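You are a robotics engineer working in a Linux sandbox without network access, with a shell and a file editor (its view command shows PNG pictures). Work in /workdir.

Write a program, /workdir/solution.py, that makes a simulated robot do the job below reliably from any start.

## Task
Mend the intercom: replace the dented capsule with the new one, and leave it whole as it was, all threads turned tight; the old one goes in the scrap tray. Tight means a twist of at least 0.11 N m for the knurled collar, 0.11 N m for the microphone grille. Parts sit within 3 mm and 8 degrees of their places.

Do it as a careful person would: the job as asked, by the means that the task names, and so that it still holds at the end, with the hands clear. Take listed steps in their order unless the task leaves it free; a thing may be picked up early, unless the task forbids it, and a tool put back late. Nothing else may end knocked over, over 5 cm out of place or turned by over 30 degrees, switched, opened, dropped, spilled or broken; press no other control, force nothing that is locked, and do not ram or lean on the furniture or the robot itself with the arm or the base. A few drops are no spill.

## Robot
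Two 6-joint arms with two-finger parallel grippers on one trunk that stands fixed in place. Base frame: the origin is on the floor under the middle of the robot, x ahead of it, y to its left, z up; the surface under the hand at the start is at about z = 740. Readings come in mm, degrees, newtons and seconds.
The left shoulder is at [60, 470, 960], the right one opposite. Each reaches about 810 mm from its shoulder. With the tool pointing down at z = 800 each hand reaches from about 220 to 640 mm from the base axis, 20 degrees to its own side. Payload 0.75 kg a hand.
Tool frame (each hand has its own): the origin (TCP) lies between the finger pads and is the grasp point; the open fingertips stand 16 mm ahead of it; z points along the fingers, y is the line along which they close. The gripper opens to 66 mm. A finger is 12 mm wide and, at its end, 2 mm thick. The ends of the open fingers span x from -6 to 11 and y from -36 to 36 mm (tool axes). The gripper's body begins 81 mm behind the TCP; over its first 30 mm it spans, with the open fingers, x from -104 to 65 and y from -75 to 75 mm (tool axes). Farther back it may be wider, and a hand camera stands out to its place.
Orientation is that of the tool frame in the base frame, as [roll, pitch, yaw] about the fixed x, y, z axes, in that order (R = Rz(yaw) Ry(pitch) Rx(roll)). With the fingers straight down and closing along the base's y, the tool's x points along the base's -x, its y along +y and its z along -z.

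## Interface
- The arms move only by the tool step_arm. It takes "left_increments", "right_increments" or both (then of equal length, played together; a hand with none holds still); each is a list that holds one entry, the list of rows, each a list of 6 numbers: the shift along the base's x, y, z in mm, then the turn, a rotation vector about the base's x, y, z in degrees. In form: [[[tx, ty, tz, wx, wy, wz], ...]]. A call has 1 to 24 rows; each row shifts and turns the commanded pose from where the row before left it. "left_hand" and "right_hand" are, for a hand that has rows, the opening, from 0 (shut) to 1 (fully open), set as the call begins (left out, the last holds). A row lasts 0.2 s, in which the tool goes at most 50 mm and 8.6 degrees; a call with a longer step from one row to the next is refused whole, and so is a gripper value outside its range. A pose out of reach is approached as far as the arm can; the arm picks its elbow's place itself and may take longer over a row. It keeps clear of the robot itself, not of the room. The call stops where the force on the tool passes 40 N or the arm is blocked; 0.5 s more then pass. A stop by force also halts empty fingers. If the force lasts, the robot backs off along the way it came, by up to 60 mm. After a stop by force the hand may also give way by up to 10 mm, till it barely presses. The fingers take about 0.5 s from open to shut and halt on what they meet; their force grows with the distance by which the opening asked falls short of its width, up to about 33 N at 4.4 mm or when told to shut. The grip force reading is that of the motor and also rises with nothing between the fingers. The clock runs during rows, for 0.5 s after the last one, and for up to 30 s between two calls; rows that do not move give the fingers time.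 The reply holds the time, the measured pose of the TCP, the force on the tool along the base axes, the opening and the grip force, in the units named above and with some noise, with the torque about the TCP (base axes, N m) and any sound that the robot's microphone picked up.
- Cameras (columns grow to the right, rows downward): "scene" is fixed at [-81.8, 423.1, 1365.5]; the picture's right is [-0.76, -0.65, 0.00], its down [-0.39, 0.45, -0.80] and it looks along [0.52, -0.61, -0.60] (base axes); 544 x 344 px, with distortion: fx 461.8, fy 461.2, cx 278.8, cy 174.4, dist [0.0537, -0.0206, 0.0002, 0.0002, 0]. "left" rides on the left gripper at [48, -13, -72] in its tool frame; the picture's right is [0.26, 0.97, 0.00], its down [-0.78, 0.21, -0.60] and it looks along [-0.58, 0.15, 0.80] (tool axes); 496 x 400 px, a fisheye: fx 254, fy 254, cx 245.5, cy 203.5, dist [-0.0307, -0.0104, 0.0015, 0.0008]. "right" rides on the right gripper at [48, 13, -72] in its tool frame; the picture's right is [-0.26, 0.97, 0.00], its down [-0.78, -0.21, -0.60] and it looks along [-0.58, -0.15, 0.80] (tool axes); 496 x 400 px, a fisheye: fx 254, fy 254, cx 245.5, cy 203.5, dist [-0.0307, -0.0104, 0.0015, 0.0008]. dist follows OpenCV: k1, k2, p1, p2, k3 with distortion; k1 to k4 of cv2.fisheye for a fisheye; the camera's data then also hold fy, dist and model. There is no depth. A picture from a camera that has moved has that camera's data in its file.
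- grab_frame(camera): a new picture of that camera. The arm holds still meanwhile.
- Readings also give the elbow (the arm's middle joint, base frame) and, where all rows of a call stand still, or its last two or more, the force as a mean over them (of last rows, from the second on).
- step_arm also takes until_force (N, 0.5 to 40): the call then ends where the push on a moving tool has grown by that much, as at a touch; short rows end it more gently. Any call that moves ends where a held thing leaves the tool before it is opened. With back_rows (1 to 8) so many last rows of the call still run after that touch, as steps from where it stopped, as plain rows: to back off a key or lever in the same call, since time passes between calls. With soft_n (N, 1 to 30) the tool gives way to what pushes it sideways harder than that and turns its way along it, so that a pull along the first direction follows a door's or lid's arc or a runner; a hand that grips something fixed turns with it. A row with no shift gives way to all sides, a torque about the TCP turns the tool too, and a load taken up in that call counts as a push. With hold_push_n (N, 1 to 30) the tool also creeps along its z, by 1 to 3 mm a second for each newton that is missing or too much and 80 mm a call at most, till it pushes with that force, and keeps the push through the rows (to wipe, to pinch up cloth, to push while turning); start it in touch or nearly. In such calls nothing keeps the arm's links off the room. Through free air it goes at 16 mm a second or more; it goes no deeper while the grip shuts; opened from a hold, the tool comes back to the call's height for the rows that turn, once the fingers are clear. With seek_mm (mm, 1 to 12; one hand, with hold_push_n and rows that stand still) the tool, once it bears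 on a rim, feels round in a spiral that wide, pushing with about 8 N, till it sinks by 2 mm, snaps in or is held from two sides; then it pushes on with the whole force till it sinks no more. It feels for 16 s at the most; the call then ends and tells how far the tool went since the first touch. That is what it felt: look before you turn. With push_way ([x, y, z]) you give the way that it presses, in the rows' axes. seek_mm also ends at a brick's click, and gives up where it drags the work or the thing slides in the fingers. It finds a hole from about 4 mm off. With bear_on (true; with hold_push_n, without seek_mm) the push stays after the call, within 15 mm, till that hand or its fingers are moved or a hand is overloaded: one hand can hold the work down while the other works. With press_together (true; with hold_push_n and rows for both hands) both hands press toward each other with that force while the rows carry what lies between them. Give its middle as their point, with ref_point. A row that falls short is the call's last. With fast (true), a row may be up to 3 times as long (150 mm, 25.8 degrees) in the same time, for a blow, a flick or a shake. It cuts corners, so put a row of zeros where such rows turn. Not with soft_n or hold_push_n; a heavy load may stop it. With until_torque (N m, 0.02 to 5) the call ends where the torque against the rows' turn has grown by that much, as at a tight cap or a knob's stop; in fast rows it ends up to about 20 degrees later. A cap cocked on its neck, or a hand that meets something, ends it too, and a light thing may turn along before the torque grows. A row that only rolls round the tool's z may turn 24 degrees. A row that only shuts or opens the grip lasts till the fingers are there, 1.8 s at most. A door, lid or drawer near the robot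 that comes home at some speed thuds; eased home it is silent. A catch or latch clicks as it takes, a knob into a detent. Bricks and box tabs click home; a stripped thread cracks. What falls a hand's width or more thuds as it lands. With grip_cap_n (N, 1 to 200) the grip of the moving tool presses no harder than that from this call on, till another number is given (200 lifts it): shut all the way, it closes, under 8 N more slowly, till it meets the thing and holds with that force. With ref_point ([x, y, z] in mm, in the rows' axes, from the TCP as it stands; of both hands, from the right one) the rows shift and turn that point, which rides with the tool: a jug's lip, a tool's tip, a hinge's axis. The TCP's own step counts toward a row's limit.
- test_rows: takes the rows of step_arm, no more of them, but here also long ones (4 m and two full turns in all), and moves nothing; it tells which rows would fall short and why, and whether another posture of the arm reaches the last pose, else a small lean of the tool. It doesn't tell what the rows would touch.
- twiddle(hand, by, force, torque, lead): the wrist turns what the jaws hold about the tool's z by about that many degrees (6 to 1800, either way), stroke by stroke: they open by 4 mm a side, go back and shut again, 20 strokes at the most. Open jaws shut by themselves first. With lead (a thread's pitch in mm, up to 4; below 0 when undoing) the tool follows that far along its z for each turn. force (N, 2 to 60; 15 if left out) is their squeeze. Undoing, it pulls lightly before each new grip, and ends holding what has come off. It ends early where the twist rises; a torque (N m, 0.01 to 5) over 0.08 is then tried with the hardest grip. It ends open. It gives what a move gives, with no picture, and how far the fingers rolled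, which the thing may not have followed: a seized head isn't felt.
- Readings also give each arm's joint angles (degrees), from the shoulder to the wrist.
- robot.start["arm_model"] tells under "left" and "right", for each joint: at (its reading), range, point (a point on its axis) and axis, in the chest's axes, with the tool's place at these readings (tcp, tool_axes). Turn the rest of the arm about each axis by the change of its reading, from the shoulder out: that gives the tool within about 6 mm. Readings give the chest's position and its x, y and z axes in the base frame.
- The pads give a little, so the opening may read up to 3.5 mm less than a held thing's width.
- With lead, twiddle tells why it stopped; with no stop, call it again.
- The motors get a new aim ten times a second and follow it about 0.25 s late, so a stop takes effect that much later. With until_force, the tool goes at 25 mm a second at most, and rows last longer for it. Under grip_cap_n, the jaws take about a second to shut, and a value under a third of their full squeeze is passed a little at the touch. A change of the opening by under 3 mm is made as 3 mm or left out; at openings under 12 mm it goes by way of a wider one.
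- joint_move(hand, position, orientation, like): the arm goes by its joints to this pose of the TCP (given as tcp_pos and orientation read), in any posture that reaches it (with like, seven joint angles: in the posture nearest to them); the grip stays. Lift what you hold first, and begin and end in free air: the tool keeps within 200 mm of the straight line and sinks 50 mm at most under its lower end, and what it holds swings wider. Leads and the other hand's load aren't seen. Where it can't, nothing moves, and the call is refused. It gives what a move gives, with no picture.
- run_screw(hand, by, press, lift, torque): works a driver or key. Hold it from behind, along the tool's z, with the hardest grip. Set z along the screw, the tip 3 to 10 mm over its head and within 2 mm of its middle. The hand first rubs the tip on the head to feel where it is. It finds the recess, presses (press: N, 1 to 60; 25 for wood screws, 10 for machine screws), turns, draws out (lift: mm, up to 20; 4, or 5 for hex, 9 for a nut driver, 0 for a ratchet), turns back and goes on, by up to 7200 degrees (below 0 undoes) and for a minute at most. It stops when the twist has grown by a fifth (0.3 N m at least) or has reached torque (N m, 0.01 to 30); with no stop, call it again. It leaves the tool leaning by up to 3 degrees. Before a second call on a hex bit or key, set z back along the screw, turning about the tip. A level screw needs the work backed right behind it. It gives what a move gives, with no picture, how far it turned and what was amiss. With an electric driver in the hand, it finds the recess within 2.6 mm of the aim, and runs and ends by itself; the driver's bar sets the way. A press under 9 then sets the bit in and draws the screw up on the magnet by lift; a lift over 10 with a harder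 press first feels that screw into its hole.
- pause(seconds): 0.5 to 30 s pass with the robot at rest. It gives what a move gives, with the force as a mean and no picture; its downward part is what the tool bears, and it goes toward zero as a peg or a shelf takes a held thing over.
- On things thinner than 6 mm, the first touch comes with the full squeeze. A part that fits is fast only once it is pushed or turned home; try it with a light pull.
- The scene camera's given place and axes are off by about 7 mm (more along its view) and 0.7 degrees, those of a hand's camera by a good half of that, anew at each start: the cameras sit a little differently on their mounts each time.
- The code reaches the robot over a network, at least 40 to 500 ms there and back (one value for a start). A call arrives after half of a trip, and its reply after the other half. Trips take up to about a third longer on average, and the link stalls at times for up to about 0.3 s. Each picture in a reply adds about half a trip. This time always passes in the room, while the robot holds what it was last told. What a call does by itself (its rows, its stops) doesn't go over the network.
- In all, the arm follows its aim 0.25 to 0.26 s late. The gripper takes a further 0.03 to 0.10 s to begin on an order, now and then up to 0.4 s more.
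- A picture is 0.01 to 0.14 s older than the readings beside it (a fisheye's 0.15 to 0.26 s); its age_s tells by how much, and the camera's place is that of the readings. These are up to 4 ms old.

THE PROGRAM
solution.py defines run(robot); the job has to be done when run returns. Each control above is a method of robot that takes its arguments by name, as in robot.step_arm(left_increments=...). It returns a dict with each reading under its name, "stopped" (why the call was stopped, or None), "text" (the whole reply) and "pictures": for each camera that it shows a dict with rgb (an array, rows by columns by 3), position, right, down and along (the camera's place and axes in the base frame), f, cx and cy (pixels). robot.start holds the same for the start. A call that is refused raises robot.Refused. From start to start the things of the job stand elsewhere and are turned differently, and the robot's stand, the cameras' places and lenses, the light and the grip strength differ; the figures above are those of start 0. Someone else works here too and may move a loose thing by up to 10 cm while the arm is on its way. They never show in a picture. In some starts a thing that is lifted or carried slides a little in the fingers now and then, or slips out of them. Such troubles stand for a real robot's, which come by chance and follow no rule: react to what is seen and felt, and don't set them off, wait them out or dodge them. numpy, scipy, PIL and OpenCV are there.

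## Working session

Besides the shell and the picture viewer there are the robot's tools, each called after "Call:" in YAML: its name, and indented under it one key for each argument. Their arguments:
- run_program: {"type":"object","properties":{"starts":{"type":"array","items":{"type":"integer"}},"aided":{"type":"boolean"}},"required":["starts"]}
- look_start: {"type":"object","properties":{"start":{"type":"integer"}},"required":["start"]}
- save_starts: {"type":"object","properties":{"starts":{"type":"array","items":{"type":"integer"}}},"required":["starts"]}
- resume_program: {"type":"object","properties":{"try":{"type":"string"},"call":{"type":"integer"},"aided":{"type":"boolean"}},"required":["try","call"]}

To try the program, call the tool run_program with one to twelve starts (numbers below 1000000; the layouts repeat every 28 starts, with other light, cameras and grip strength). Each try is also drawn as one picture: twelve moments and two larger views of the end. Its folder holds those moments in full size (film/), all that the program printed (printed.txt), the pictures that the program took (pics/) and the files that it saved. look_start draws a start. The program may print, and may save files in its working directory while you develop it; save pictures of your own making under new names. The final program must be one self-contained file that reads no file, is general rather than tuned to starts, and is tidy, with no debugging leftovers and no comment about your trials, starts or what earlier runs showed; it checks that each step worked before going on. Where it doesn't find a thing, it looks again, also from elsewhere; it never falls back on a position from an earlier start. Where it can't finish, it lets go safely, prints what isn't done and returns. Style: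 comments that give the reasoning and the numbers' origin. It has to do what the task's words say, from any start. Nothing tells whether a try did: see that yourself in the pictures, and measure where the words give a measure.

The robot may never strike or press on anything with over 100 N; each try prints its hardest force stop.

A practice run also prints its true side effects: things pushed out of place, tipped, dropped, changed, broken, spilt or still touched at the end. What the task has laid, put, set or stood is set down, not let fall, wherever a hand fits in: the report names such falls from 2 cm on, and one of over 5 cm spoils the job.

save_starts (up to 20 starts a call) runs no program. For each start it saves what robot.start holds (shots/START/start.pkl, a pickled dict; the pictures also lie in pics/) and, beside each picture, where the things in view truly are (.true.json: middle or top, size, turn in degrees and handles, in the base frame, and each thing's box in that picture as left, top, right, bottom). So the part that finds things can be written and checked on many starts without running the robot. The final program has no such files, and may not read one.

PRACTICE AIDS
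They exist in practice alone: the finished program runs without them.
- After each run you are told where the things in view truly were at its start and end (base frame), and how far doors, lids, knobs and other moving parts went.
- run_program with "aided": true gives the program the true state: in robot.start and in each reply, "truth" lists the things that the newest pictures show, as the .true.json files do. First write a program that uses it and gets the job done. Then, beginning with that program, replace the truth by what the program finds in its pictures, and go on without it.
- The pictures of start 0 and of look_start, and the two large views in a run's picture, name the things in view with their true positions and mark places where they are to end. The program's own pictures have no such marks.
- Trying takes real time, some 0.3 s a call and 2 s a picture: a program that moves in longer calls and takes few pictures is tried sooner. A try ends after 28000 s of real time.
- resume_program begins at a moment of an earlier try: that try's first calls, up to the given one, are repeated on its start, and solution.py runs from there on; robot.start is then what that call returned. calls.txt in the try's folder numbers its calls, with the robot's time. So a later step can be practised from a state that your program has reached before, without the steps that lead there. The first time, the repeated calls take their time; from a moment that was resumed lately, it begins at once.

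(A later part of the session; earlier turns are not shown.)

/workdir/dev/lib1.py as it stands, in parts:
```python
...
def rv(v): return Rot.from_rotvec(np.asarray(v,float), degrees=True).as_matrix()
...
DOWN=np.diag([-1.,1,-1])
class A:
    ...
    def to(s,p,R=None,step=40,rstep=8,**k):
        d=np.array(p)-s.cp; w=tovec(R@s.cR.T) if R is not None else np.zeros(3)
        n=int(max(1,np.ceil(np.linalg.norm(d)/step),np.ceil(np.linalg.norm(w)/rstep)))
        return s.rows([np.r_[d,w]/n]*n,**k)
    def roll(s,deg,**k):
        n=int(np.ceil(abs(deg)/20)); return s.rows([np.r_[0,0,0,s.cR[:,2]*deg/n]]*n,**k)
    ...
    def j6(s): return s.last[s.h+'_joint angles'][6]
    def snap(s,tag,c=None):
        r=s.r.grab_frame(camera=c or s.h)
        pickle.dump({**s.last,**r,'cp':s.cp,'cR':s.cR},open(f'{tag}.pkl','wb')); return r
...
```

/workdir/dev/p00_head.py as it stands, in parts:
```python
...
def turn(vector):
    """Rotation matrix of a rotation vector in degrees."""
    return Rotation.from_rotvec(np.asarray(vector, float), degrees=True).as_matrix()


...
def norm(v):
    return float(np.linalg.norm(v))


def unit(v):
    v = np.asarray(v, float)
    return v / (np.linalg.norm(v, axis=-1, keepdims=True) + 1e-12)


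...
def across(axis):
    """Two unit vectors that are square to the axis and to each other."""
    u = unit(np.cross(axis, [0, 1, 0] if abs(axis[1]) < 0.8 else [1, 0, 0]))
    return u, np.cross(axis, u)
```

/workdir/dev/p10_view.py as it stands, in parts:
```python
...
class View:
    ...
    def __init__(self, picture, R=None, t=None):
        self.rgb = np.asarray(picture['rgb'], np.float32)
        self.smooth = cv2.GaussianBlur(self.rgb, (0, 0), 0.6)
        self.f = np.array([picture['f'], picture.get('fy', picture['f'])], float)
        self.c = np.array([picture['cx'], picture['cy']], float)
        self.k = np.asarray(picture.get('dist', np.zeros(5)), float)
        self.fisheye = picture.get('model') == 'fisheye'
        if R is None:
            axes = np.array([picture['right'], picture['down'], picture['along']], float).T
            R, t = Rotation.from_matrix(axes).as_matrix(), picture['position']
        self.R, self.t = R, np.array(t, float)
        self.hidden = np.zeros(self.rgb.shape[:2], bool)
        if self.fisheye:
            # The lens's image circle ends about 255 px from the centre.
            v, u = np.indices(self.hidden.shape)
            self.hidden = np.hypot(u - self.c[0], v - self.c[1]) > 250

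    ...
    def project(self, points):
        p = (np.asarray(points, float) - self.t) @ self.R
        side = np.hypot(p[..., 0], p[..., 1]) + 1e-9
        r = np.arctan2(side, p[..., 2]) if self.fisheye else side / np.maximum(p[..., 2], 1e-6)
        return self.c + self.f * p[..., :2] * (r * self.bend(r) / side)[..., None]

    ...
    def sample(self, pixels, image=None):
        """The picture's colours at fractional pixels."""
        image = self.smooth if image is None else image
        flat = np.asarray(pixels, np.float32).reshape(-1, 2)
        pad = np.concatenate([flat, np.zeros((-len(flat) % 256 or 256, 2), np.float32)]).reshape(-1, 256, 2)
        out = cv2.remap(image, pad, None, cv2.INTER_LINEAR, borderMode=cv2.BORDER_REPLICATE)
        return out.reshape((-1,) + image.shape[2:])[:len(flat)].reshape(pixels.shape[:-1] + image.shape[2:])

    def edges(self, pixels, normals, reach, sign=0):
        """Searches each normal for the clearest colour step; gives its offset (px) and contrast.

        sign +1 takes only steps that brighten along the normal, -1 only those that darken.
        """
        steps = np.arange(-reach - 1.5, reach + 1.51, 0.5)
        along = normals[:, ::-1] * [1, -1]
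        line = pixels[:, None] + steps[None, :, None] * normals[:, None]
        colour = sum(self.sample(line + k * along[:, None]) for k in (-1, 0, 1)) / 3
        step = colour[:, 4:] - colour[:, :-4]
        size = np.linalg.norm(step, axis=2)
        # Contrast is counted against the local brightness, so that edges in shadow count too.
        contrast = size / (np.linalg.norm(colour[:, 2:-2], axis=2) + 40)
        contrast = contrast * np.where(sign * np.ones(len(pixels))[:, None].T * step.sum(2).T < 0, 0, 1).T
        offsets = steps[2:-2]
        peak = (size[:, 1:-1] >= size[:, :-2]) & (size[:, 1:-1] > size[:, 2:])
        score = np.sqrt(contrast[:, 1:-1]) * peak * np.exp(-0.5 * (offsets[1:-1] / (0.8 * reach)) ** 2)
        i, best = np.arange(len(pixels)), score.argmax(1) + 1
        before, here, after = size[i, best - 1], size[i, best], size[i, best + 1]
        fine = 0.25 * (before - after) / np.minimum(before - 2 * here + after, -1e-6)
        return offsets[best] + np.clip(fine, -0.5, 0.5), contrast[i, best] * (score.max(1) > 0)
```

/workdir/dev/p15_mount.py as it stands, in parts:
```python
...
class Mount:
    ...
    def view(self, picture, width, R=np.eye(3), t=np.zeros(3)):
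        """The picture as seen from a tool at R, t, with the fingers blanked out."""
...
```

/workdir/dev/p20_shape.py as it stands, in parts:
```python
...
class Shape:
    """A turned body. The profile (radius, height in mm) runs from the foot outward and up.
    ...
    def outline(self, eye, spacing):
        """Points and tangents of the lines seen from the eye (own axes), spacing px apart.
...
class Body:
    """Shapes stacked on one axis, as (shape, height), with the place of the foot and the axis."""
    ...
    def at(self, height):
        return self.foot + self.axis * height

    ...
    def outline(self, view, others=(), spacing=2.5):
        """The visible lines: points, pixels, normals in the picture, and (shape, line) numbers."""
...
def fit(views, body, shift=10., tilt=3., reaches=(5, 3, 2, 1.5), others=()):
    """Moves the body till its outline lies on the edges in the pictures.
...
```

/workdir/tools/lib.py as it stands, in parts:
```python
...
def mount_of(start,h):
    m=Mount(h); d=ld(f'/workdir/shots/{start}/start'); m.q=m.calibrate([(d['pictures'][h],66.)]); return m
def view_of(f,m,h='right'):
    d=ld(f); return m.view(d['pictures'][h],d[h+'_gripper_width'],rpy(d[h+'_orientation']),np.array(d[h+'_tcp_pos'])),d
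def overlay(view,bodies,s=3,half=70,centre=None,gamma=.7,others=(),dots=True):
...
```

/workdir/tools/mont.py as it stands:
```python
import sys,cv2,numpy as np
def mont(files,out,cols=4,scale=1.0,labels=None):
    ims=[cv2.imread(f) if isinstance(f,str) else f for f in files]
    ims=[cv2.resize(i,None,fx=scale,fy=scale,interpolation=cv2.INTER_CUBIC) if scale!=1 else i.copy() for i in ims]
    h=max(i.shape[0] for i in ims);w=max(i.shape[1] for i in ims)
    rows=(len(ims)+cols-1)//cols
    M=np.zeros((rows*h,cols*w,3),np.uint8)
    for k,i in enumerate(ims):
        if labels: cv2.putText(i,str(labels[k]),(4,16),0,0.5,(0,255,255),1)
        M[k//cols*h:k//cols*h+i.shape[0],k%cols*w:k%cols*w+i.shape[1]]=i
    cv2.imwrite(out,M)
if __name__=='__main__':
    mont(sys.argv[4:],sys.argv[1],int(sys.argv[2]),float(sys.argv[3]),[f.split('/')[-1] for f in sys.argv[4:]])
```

View /workdir/pics/m1.png

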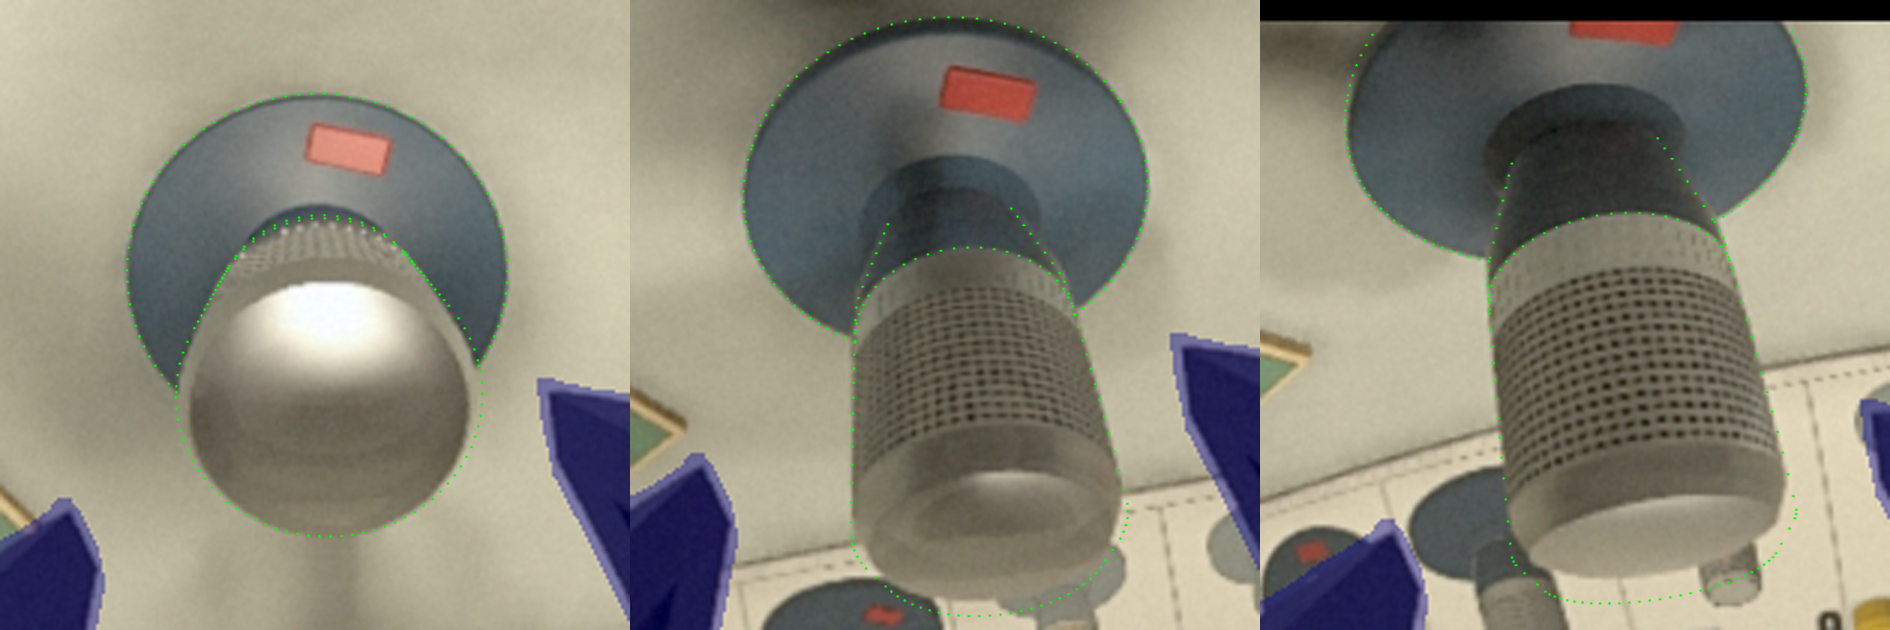

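```bash
cd /workdir; cat > tools/prof.py <<'E'
from lib import *
def refine(specs, shots, rounds=(4,3,2,1.5,1.5), show=True):
    """specs: name -> dict(p=[(r,z)], m=[(r,z)], fix=set of ('p',i,0/1), plain=()); shots: list of (view, [(name,z)], foot, axis)"""
    keys=[(n,k,i,c) for n,s in specs.items() for k in 'pm' for i in range(len(s.get(k,[]))) for c in (0,1)]
    ix={k:i for i,k in enumerate(keys)}; N=len(keys)
    val=np.array([specs[n][k][i][c] for n,k,i,c in keys],float); v0=val.copy()
    pw=np.array([1e6 if ((k,i,c) in specs[n].get('fix',()) or specs[n].get('fix')=='all' or (c==0 and specs[n][k][i][0]==0)) else 1/2.**2 for n,k,i,c in keys])
    def shapes():
        return {n:Shape([[val[ix[n,'p',i,c]] for c in(0,1)] for i in range(len(s['p']))],[[val[ix[n,'m',i,c]] for c in(0,1)] for i in range(len(s.get('m',[])))],s.get('plain',())) for n,s in specs.items()}
    poses=[(np.array(f,float),np.array(a,float)) for _,_,f,a in shots]
    for it,reach in enumerate(rounds):
        S=shapes(); H=np.diag(pw); g=pw*(v0-val); bodies=[]; st={}
        for j,(v,stack,_,_) in enumerate(shots):
            b=fit(v,Body([(S[n],z) for n,z in stack],*poses[j]),reaches=(9,6,4,3) if it==0 else (reach,reach)); poses[j]=(b.foot,b.axis); bodies.append(b)
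            P,U,Nn,ln=b.outline(v); gap,con=v.edges(U,Nn,reach); w=np.clip((con-.025)/.15,0,1)/(1+(gap/(.4*reach))**2)**2
            d=lambda m:((v.project(P+.05*m)-U)*Nn).sum(1)/.05
            A=np.stack([d(m) for m in list(np.eye(3))+[np.cross(a,P-b.foot)*np.pi/180 for a in across(b.axis)]],1)
            hh=(P-b.foot)@b.axis; dr=d(unit(P-b.foot-hh[:,None]*b.axis)); dz=d(b.axis); B=np.zeros((len(P),N))
            for q,(si,l) in enumerate(ln):
                n,z=stack[si]; st.setdefault((n,l),[]).append((gap[q],con[q]))
                if l<0: terms=[('m',-1-l,1)]
                elif l%2==0: terms=[('p',l//2,1)]
                else: terms=[('p',l//2,.5),('p',l//2+1,.5)]
                for k,i,f in terms: B[q,ix[n,k,i,0]]+=f*dr[q]; B[q,ix[n,k,i,1]]+=f*dz[q]
            AA=np.linalg.inv(A.T@(A*w[:,None])+1e-2*np.eye(5)); BA=B.T@(A*w[:,None])
            H+=B.T@(B*w[:,None])-BA@AA@BA.T; g+=B.T@(w*gap)-BA@AA@(A.T@(w*gap))
        if it<len(rounds)-1: val+=np.linalg.solve(H,g)
    sd=np.sqrt(np.diag(np.linalg.inv(H)))
    for n,s in S.items():
        if specs[n].get('fix')=='all': continue
        print(n,[tuple(x) for x in np.round(s.profile,1).tolist()],[tuple(x) for x in np.round(s.marks,1).tolist()])
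    print({f'{n}{l}':(len(a),round(float(np.median(np.abs(np.array(a)[:,0]))),2),round(float(np.median(np.array(a)[:,1])),2)) for (n,l),a in sorted(st.items())})
    print('support',np.round([b.support for b in bodies],2))
    return S,bodies
E
cat > tools/t2.py <<'E'
from prof import *
specs={'base':dict(p=[(0,0),(56,0),(56,5),(24,14),(17,22),(24,55),(24,62),(0,62)],m=[(24,14),(56,5)],fix={('p',1,0),('p',1,1),('p',6,0),('p',6,1),('p',0,1),('p',7,1)}),
'gr':dict(p=[(0,0),(24,0),(24,48),(21,55),(0,57)],m=[(21,55)],fix={('p',1,0),('p',1,1),('p',0,1),('p',4,1)})}
shots=[];tags=[]
for s,c in((0,(346,-49)),(3,(353,-125)),(4,(388,-207))):
    m=mount_of(s,'right')
    for f in ('h940','h890','r0','r3','r6','s0','s1'):
        v,d=view_of(f'runs/009_start{s}/'+f,m); shots.append((v,[('base',0),('gr',62)],[*c,742],UP)); tags.append((s,f))
S,B=refine(specs,shots,(4,3,3,2,2,1.5,1.5))
for t,b in zip(tags,B): print(t,b.at(100),b.axis[:2]*57.3)
mont([overlay(shots[i][0],B[i],3,105) for i in (1,5,20)],'pics/m1.png',3)
E
rm pics/m1.png; time python3 tools/t2.py
```

```text
base [(0.0, 0.0), (56.0, 0.0), (56.2, 6.7), (24.0, 14.0), (17.2, 22.0), (24.8, 62.9), (24.0, 62.0), (0.0, 62.0)] [(24.0, 19.2), (56.2, 6.6)]
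gr [(0.0, 0.0), (24.0, -0.0), (24.9, 45.8), (22.3, 54.2), (0.0, 57.0)] [(21.9, 54.9)]
{'base-2': (2348, 0.1, 0.4), 'base-1': (699, 0.22, 0.21), 'base2': (198, 0.2, 0.38), 'base3': (13, 0.37, 0.39), 'base4': (2132, 0.08, 0.41), 'base9': (162, 0.76, 0.11), 'base10': (650, 0.56, 0.27), 'gr-1': (2301, 0.22, 0.25), 'gr2': (629, 0.71, 0.26), 'gr3': (440, 0.87, 0.36), 'gr4': (566, 0.6, 0.27), 'gr5': (190, 0.32, 0.33), 'gr6': (1019, 0.13, 0.28)}
support [0.89 0.85 0.86 0.85 0.79 0.78 0.18 0.87 0.87 0.86 0.84 0.8  0.74 0.72 0.88 0.84 0.85 0.86 0.29 0.76 0.24]
(0, 'h940') [342.08 -50.19 838.9 ] [ 1.05 -0.01]
(0, 'h890') [343.89 -50.86 839.57] [0.83 0.07]
(0, 'r0') [345.85 -50.49 839.33] [1.65 0.41]
(0, 'r3') [344.05 -51.49 839.63] [ 0.81 -0.04]
(0, 'r6') [345.8  -52.48 839.88] [ 1.67 -0.57]
(0, 's0') [344.19 -55.2  836.32] [-1.45  1.47]
(0, 's1') [352.91 -46.63 837.84] [5.69 2.72]
(3, 'h940') [ 351.2  -123.11  840.17] [ 0.01 -0.23]
(3, 'h890') [ 351.3  -123.62  840.8 ] [-0.21 -0.25]
(3, 'r0') [ 354.25 -122.71  841.55] [0.25 0.01]
(3, 'r3') [ 350.79 -124.27  841.36] [-0.27 -0.22]
(3, 'r6') [ 353.52 -125.84  841.66] [ 0.18 -0.5 ]
(3, 's0') [ 349.01 -126.04  840.9 ] [-2.51 -1.34]
(3, 's1') [ 349.11 -125.55  840.41] [-2.41 -2.35]
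(4, 'h940') [ 389.   -218.12  841.04] [-0.08  4.33]
(4, 'h890') [ 389.04 -214.15  840.65] [-0.16  4.16]
(4, 'r0') [ 391.94 -213.32  840.47] [0.32 4.03]
(4, 'r3') [ 388.86 -213.27  840.31] [-0.29  4.2 ]
(4, 'r6') [ 390.66 -212.48  835.14] [ 1.26 -2.87]
(4, 's0') [ 392.61 -210.38  842.07] [-3.3   3.56]
(4, 's1') [ 395.94 -203.59  837.36] [-4.05  1.91]
real	0m4.396s
user	0m4.401s
sys	0m0.185s
```

View /workdir/pics/m1.png

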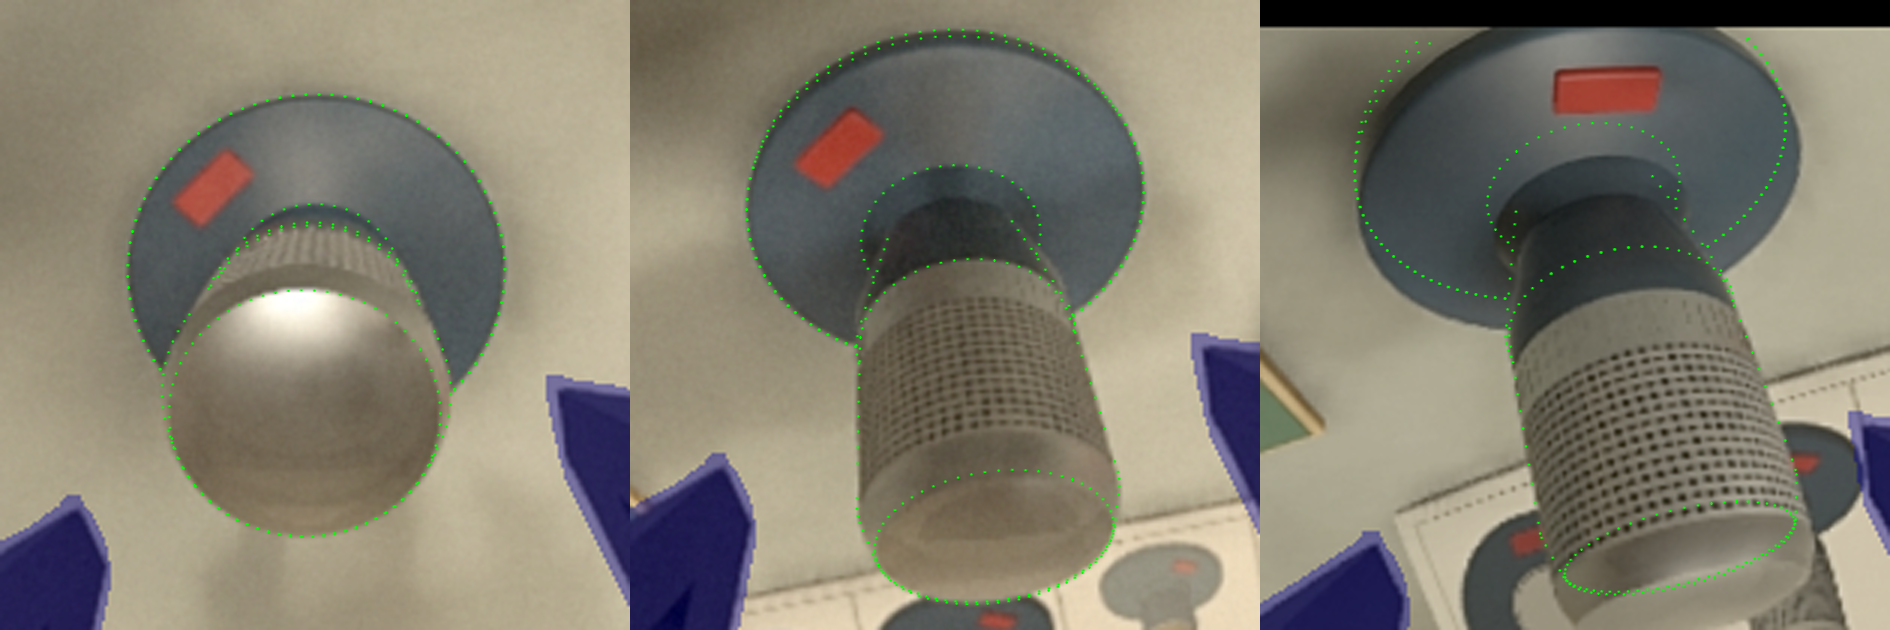

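```bash
cd /workdir; cat >> dev/p10_view.py <<'E'
E
python3 - <<'E'
s=open('/workdir/dev/p10_view.py').read()
s=s.replace('''    def edges(self''','''    def response(self, pixels, normals):
        """How strongly the picture changes along the normals at these pixels, from 0 to 1."""
        if self.slopes is None:
            soft = cv2.GaussianBlur(self.rgb, (0, 0), 1.0)
            gx, gy = (cv2.Sobel(soft, cv2.CV_32F, *d, ksize=3) / 4 / (np.linalg.norm(soft, axis=2, keepdims=True) + 40)
                      for d in ((1, 0), (0, 1)))
            tensor = np.stack([(gx * gx).sum(2), (gx * gy).sum(2), (gy * gy).sum(2)], -1)
            size = tensor[..., 0] + tensor[..., 2]
            # Doubled-angle form: an edge counts for its direction, and texture cancels out.
            self.slopes = (np.stack([tensor[..., 0] - tensor[..., 2], 2 * tensor[..., 1]], -1)
                           / (size + 0.07 ** 2)[..., None] * ~self.hidden[..., None]).astype(np.float32)
        slope = self.sample(pixels, self.slopes)
        x, y = normals[..., 0], normals[..., 1]
        return np.maximum(slope[..., 0] * (x * x - y * y) + slope[..., 1] * 2 * x * y, 0) ** 2

    def edges(self''')
s=s.replace("        self.hidden = np.zeros(self.rgb.shape[:2], bool)\n","        self.hidden, self.slopes = np.zeros(self.rgb.shape[:2], bool), None\n")
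open('/workdir/dev/p10_view.py','w').write(s)
E
cat >> dev/p20_shape.py <<'E'
def slide(view, body, moves, others=(), keep=3):
    """Tries the body's outline at each (shift, turn about its foot); gives the best few, apart."""
    points, _, normals, _ = body.outline(view, others, 4)
    if len(points) < 8:
        return [body]
    shifted = points + moves[:, None, :3] + np.cross(np.radians(moves[:, None, 3:]), points - body.foot)
    pixels = view.project(shifted)
    score = view.response(pixels, normals).mean(1)
    best = []
    for _ in range(keep):
        i = score.argmax()
        best.append(Body(body.stack, body.foot + moves[i, :3], turn(moves[i, 3:]) @ body.axis))
        score[np.linalg.norm(pixels[:, ::8] - pixels[i, ::8], axis=2).mean(1) < 3] = -1
    return best


def lattice(*spans):
    """All sums of multiples of some moves; each span is (move of 6 numbers, steps to either side)."""
    counts = np.stack(np.meshgrid(*[np.arange(-n, n + 1) for _, n in spans]), -1).reshape(-1, len(spans))
    return counts @ np.array([move for move, _ in spans], float)


def search(view, body, radius, shift=10., tilt=3., others=(), depth=0.):
    """Like fit, for a body that may be up to radius mm away across the line of sight."""
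    sight = body.at(0.5 * max(shape.height + z for shape, z in body.stack)) - view.t
    pace = 1.3 * norm(sight) / view.f[0]
    spans = [(np.r_[pace * a, 0, 0, 0], int(np.ceil(radius / pace))) for a in across(unit(sight))]
    if depth:
        spans.append((np.r_[0.03 * sight, 0, 0, 0], int(np.ceil(depth / (0.03 * norm(sight))))))
    tries = [fit(view, b, shift, tilt, (3, 2, 1.5), others) for b in slide(view, body, lattice(*spans), others)]
    return max(tries, key=lambda b: b.support)


E
cat > dev/e8.py <<'E'
def run(robot):
    L=A(robot,'left'); a=A(robot,'right')
    L.to([250,330,1050],DOWN)
    m=np.array([t for t in robot.start['truth'] if t['name']=='intercom microphone'][0]['centre']); m[2]=805
    az=np.degrees(np.arctan2(m[1]+470,m[0]-60))
    a.to(m+[0,0,170]); k=0
    for da,rolls in((0,(0,150)),(-35,(0,)),(30,(0,))):
      for rl in rolls:
        for ang,dist in ((0,150),(0,100),(15,100),(30,100),(45,100),(60,105),(45,140),(15,150)):
            R=rv([0,0,az+da])@rv([0,-ang,0])@DOWN@rv([0,0,rl])
            a.to(m-dist*R[:,2]+R[:,0]*-5,R); a.snap(f'o{k:02d}'); k+=1
    a.to(m+[0,0,110],DOWN)
    a.to(m+[0,0,84]); a.to(m+[0,0,96]); a.to(m+[0,0,87]); a.to(m+[0,0,90])
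    a.roll(160-a.j6())
    for i in range(8):
        a.snap(f'r{i}'); a.roll(-45)
    for i in range(8,12):
        a.snap(f'r{i}'); a.roll(90 if i<11 else -100)
E
cat dev/lib1.py dev/e8.py > solution.py
```

```text
(no output)
```

Call:
run_program:
  starts: [2,4,7]
  aided: true

```text
start 2: the program ran to its end; ended at 86 s after 96 calls; force stops 0; side effects: none; picture: runs/011_start2/film.png
truly, at the start (base frame, mm): intercom microphone middle [323.0, -152.0, 778.0], turned -114.0 degrees; new capsule middle [387.0, -310.0, 763.0], turned -118.0 degrees; microphone grille middle [323.0, -152.0, 831.0], turned -114.0 degrees; scrap tray top [368.0, 76.0, 744.0], turned -74.0 degrees; scrap tray middle [368.0, 76.0, 751.0], turned -74.0 degrees; capsule board middle [415.0, -342.0, 748.0], turned -81.0 degrees; intercom leaflet middle [623.0, -176.0, 873.0], turned -79.0 degrees; t-shirt middle [548.0, 305.0, 751.0], its own corners (two of the hem, then the upper outer ends) [[705.0, 350.0, 749.0], [705.0, 258.0, 750.0], [603.0, 205.0, 750.0], [603.0, 406.0, 750.0]], the middle of its top edge [731.0, 305.0, 742.0], 29% lying open
truly, at the end (base frame, mm): intercom microphone middle [323.0, -152.0, 778.0], turned -114.0 degrees; new capsule middle [387.0, -310.0, 763.0], turned -118.0 degrees; microphone grille middle [323.0, -152.0, 831.0], turned -114.0 degrees; scrap tray top [368.0, 76.0, 744.0], turned -74.0 degrees; capsule board middle [415.0, -342.0, 748.0], turned -81.0 degrees; scrap tray middle [368.0, 76.0, 751.0], turned -74.0 degrees; intercom leaflet middle [623.0, -176.0, 873.0], turned -79.0 degrees; t-shirt middle [548.0, 305.0, 751.0], its own corners (two of the hem, then the upper outer ends) [[705.0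, 350.0, 749.0], [705.0, 258.0, 750.0], [603.0, 205.0, 750.0], [603.0, 406.0, 750.0]], the middle of its top edge [731.0, 305.0, 742.0], 29% lying open

start 4: the program ran to its end; ended at 107 s after 96 calls; force stops 0; side effects: none; picture: runs/011_start4/film.png
truly, at the start (base frame, mm): intercom microphone middle [388.0, -207.0, 778.0], turned -109.0 degrees; new capsule middle [372.0, -431.0, 752.0], turned 176.0 degrees; microphone grille middle [388.0, -207.0, 831.0], turned -109.0 degrees; scrap tray top [414.0, 4.0, 744.0], turned -117.0 degrees; scrap tray middle [414.0, 4.0, 751.0], turned -117.0 degrees; capsule board middle [402.0, -359.0, 748.0], turned -99.0 degrees; intercom leaflet middle [621.0, -125.0, 873.0], turned -85.0 degrees
truly, at the end (base frame, mm): intercom microphone middle [388.0, -207.0, 778.0], turned -109.0 degrees; new capsule middle [372.0, -431.0, 752.0], turned 176.0 degrees; microphone grille middle [388.0, -207.0, 831.0], turned -109.0 degrees; scrap tray top [414.0, 4.0, 744.0], turned -117.0 degrees; capsule board middle [402.0, -359.0, 748.0], turned -99.0 degrees; intercom leaflet middle [621.0, -125.0, 873.0], turned -85.0 degrees; scrap tray middle [414.0, 4.0, 751.0], turned -117.0 degrees; t-shirt middle [548.0, 305.0, 751.0], its own corners (two of the hem, then the upper outer ends) [[705.0, 351.0, 749.0], [705.0, 259.0, 750.0], [603.0, 205.0, 750.0], [603.0, 406.0, 750.0]], the middle of its top edge [731.0, 305.0, 742.0], 29% lying open

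start 7: the program crashed; ended at 59 s after 72 calls; force stops 0; side effects: none; picture: runs/011_start7/film.png
truly, at the start (base frame, mm): intercom microphone middle [272.0, -240.0, 778.0], turned -37.0 degrees; new capsule middle [396.0, -342.0, 763.0], turned -15.0 degrees; microphone grille middle [272.0, -240.0, 831.0], turned -37.0 degrees; scrap tray top [376.0, -3.0, 744.0], turned -93.0 degrees; scrap tray middle [376.0, -3.0, 751.0], turned -93.0 degrees; capsule board middle [426.0, -342.0, 748.0], turned -87.0 degrees; intercom leaflet middle [613.0, -152.0, 873.0], turned -95.0 degrees
truly, at the end (base frame, mm): intercom microphone middle [272.0, -240.0, 778.0], turned -37.0 degrees; new capsule middle [396.0, -342.0, 763.0], turned -15.0 degrees; microphone grille middle [272.0, -240.0, 831.0], turned -34.0 degrees; scrap tray top [376.0, -3.0, 744.0], turned -93.0 degrees; capsule board middle [426.0, -342.0, 748.0], turned -87.0 degrees; scrap tray middle [376.0, -3.0, 751.0], turned -93.0 degrees; intercom leaflet middle [613.0, -152.0, 873.0], turned -95.0 degrees; t-shirt middle [548.0, 305.0, 751.0], its own corners (two of the hem, then the upper outer ends) [[705.0, 350.0, 749.0], [705.0, 258.0, 750.0], [603.0, 205.0, 750.0], [603.0, 406.0, 750.0]], the middle of its top edge [731.0, 305.0, 742.0], 29% lying open
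Traceback (most recent call last):
  File "solution.py", line 50, in run
    a.roll(160-a.j6())
    ~~~~~~^^^^^^^^^^^^
  File "solution.py", line 26, in roll
    n=int(np.ceil(abs(deg)/20)); return s.rows([np.r_[0,0,0,s.cR[:,2]*deg/n]]*n,**k)
                                        ~~~~~~^^^^^^^^^^^^^^^^^^^^^^^^^^^^^^^^^^^^^^
  File "solution.py", line 16, in rows
    r=s.r.step_arm(**a,**k); s.last=r
Refused: row 1 steps farther than a row can; nothing moved
```

```bash
cd /workdir; cat > tools/t3.py <<'E'
from prof import *
specs={'base':dict(p=[(0,0),(56,0),(56,6),(24,16),(17.2,22),(24,55),(24,62),(0,62)],m=[(24,16),(56,6)],fix={('p',1,0),('p',1,1),('p',6,0),('p',6,1),('p',0,1),('p',7,1)},plain={12}),
'gr':dict(p=[(0,0),(24,0),(24,46),(21.5,55),(0,57)],m=[(21.5,55)],fix={('p',1,0),('p',1,1),('p',0,1),('p',4,1)})}
S={n:Shape(s['p'],s['m'],s.get('plain',())) for n,s in specs.items()}
shots=[];tags=[]
for s,c,ax in((2,(323,-152),(0,0)),(4,(388,-210),(0,.06))):
    m=mount_of(s,'right')
    for f in [f'o{k:02d}' for k in range(32)]:
        v,d=view_of(f'runs/011_start{s}/'+f,m)
        b=search(v,Body([(S['base'],0),(S['gr'],62)],[c[0],c[1]-80*ax[1],742],[*ax,1]),18,depth=10)
        b=fit(v,b,reaches=(5,4,3,2))
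        if b.support<.5: print('bad',s,f,b.support); continue
        shots.append((v,[('base',0),('gr',62)],b.foot,b.axis)); tags.append((s,f))
S,B=refine(specs,shots,(3,3,3,2,2,2,1.5,1.5,1.5))
for t,b in list(zip(tags,B))[::2]: print(t,b.at(100),b.axis[:2]*57.3)
mont([overlay(shots[i][0],B[i],3,100) for i in (1,5,13)],'pics/m1.png',3)
E
rm pics/m1.png; time python3 tools/t3.py
```

```text
bad 2 o21 0.4607645875251509
bad 2 o29 0.48057259713701433
bad 4 o29 0.33458646616541354
base [(0.0, 0.0), (56.0, 0.0), (56.6, 9.1), (24.5, 16.5), (19.0, 22.3), (25.3, 63.0), (24.0, 62.0), (0.0, 62.0)] [(24.1, 20.2), (56.6, 8.9)]
gr [(0.0, 0.0), (24.0, -0.0), (25.6, 45.9), (22.7, 56.1), (0.0, 57.0)] [(22.4, 56.4)]
{'base-2': (6907, 0.11, 0.4), 'base-1': (1940, 0.15, 0.24), 'base2': (1402, 0.15, 0.45), 'base3': (208, 0.19, 0.4), 'base4': (5335, 0.07, 0.41), 'base7': (2, 0.71, 0.2), 'base9': (902, 0.83, 0.17), 'base10': (1150, 0.39, 0.3), 'gr-1': (5554, 0.24, 0.27), 'gr2': (1605, 0.65, 0.28), 'gr3': (1688, 0.89, 0.27), 'gr4': (1372, 0.48, 0.29), 'gr5': (516, 0.6, 0.25), 'gr6': (2354, 0.14, 0.31)}
support [0.82 0.83 0.82 0.75 0.75 0.71 0.76 0.82 0.81 0.81 0.75 0.83 0.83 0.78 0.82 0.71 0.87 0.85 0.83 0.75 0.71 0.7  0.8  0.78 0.81 0.83 0.75 0.78 0.77 0.81 0.84
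 0.82 0.81 0.81 0.75 0.73 0.76 0.84 0.82 0.8  0.75 0.81 0.84 0.77 0.83 0.83 0.86 0.85 0.77 0.79 0.77 0.65 0.76 0.82 0.83 0.82 0.81 0.78 0.75 0.69 0.82]
(2, 'o00') [ 327.63 -163.42  837.63] [-0.2  2.7]
(2, 'o02') [ 324.96 -158.46  835.43] [-0.62  2.57]
(2, 'o04') [ 324.22 -156.15  830.28] [-2.59  2.95]
(2, 'o06') [ 315.76 -150.63  827.92] [-2.43  3.09]
(2, 'o08') [ 327.89 -162.93  837.55] [-0.19  2.83]
(2, 'o10') [ 327.48 -158.98  834.84] [0.48 2.49]
(2, 'o12') [ 325.36 -155.25  831.03] [-2.35  3.37]
(2, 'o14') [ 317.85 -151.08  827.22] [-2.41  3.62]
(2, 'o16') [ 327.75 -163.45  837.17] [-0.12  2.72]
(2, 'o18') [ 328.6  -159.2   837.66] [-1.24  2.93]
(2, 'o20') [ 333.99 -149.4   846.14] [-4.66  2.54]
(2, 'o23') [ 329.25 -161.04  837.23] [-0.74  3.07]
(2, 'o25') [ 327.36 -161.11  837.72] [-0.09  2.52]
(2, 'o27') [ 315.75 -154.12  833.26] [-0.12  0.48]
(2, 'o30') [ 310.16 -148.39  835.2 ] [-1.39 -0.44]
(4, 'o00') [ 390.41 -220.52  836.62] [0.12 4.46]
(4, 'o02') [ 388.64 -213.16  833.66] [0.17 3.62]
(4, 'o04') [ 382.63 -202.8   827.96] [0.12 2.05]
(4, 'o06') [ 384.03 -203.6   826.52] [-0.14  2.02]
(4, 'o08') [ 391.99 -218.48  836.4 ] [-0.05  3.87]
(4, 'o10') [ 390.89 -212.66  833.8 ] [0.72 3.06]
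(4, 'o12') [ 383.95 -201.34  828.35] [0.57 1.97]
(4, 'o14') [ 385.11 -203.72  827.14] [0.15 2.13]
(4, 'o16') [ 389.93 -219.8   836.13] [0.18 4.14]
(4, 'o18') [ 391.95 -213.1   836.88] [-0.43  3.81]
(4, 'o20') [ 399.56 -203.39  846.69] [-3.97  2.05]
(4, 'o22') [ 402.64 -204.2   848.66] [-4.61  2.17]
(4, 'o24') [ 390.73 -220.49  836.51] [0.09 4.35]
(4, 'o26') [ 386.35 -213.23  832.66] [0.73 3.49]
(4, 'o28') [ 376.7  -196.02  835.41] [ 0.76 -0.64]
(4, 'o31') [ 384.21 -216.75  830.74] [0.86 3.46]
real	0m34.874s
user	0m31.999s
sys	0m3.114s
```

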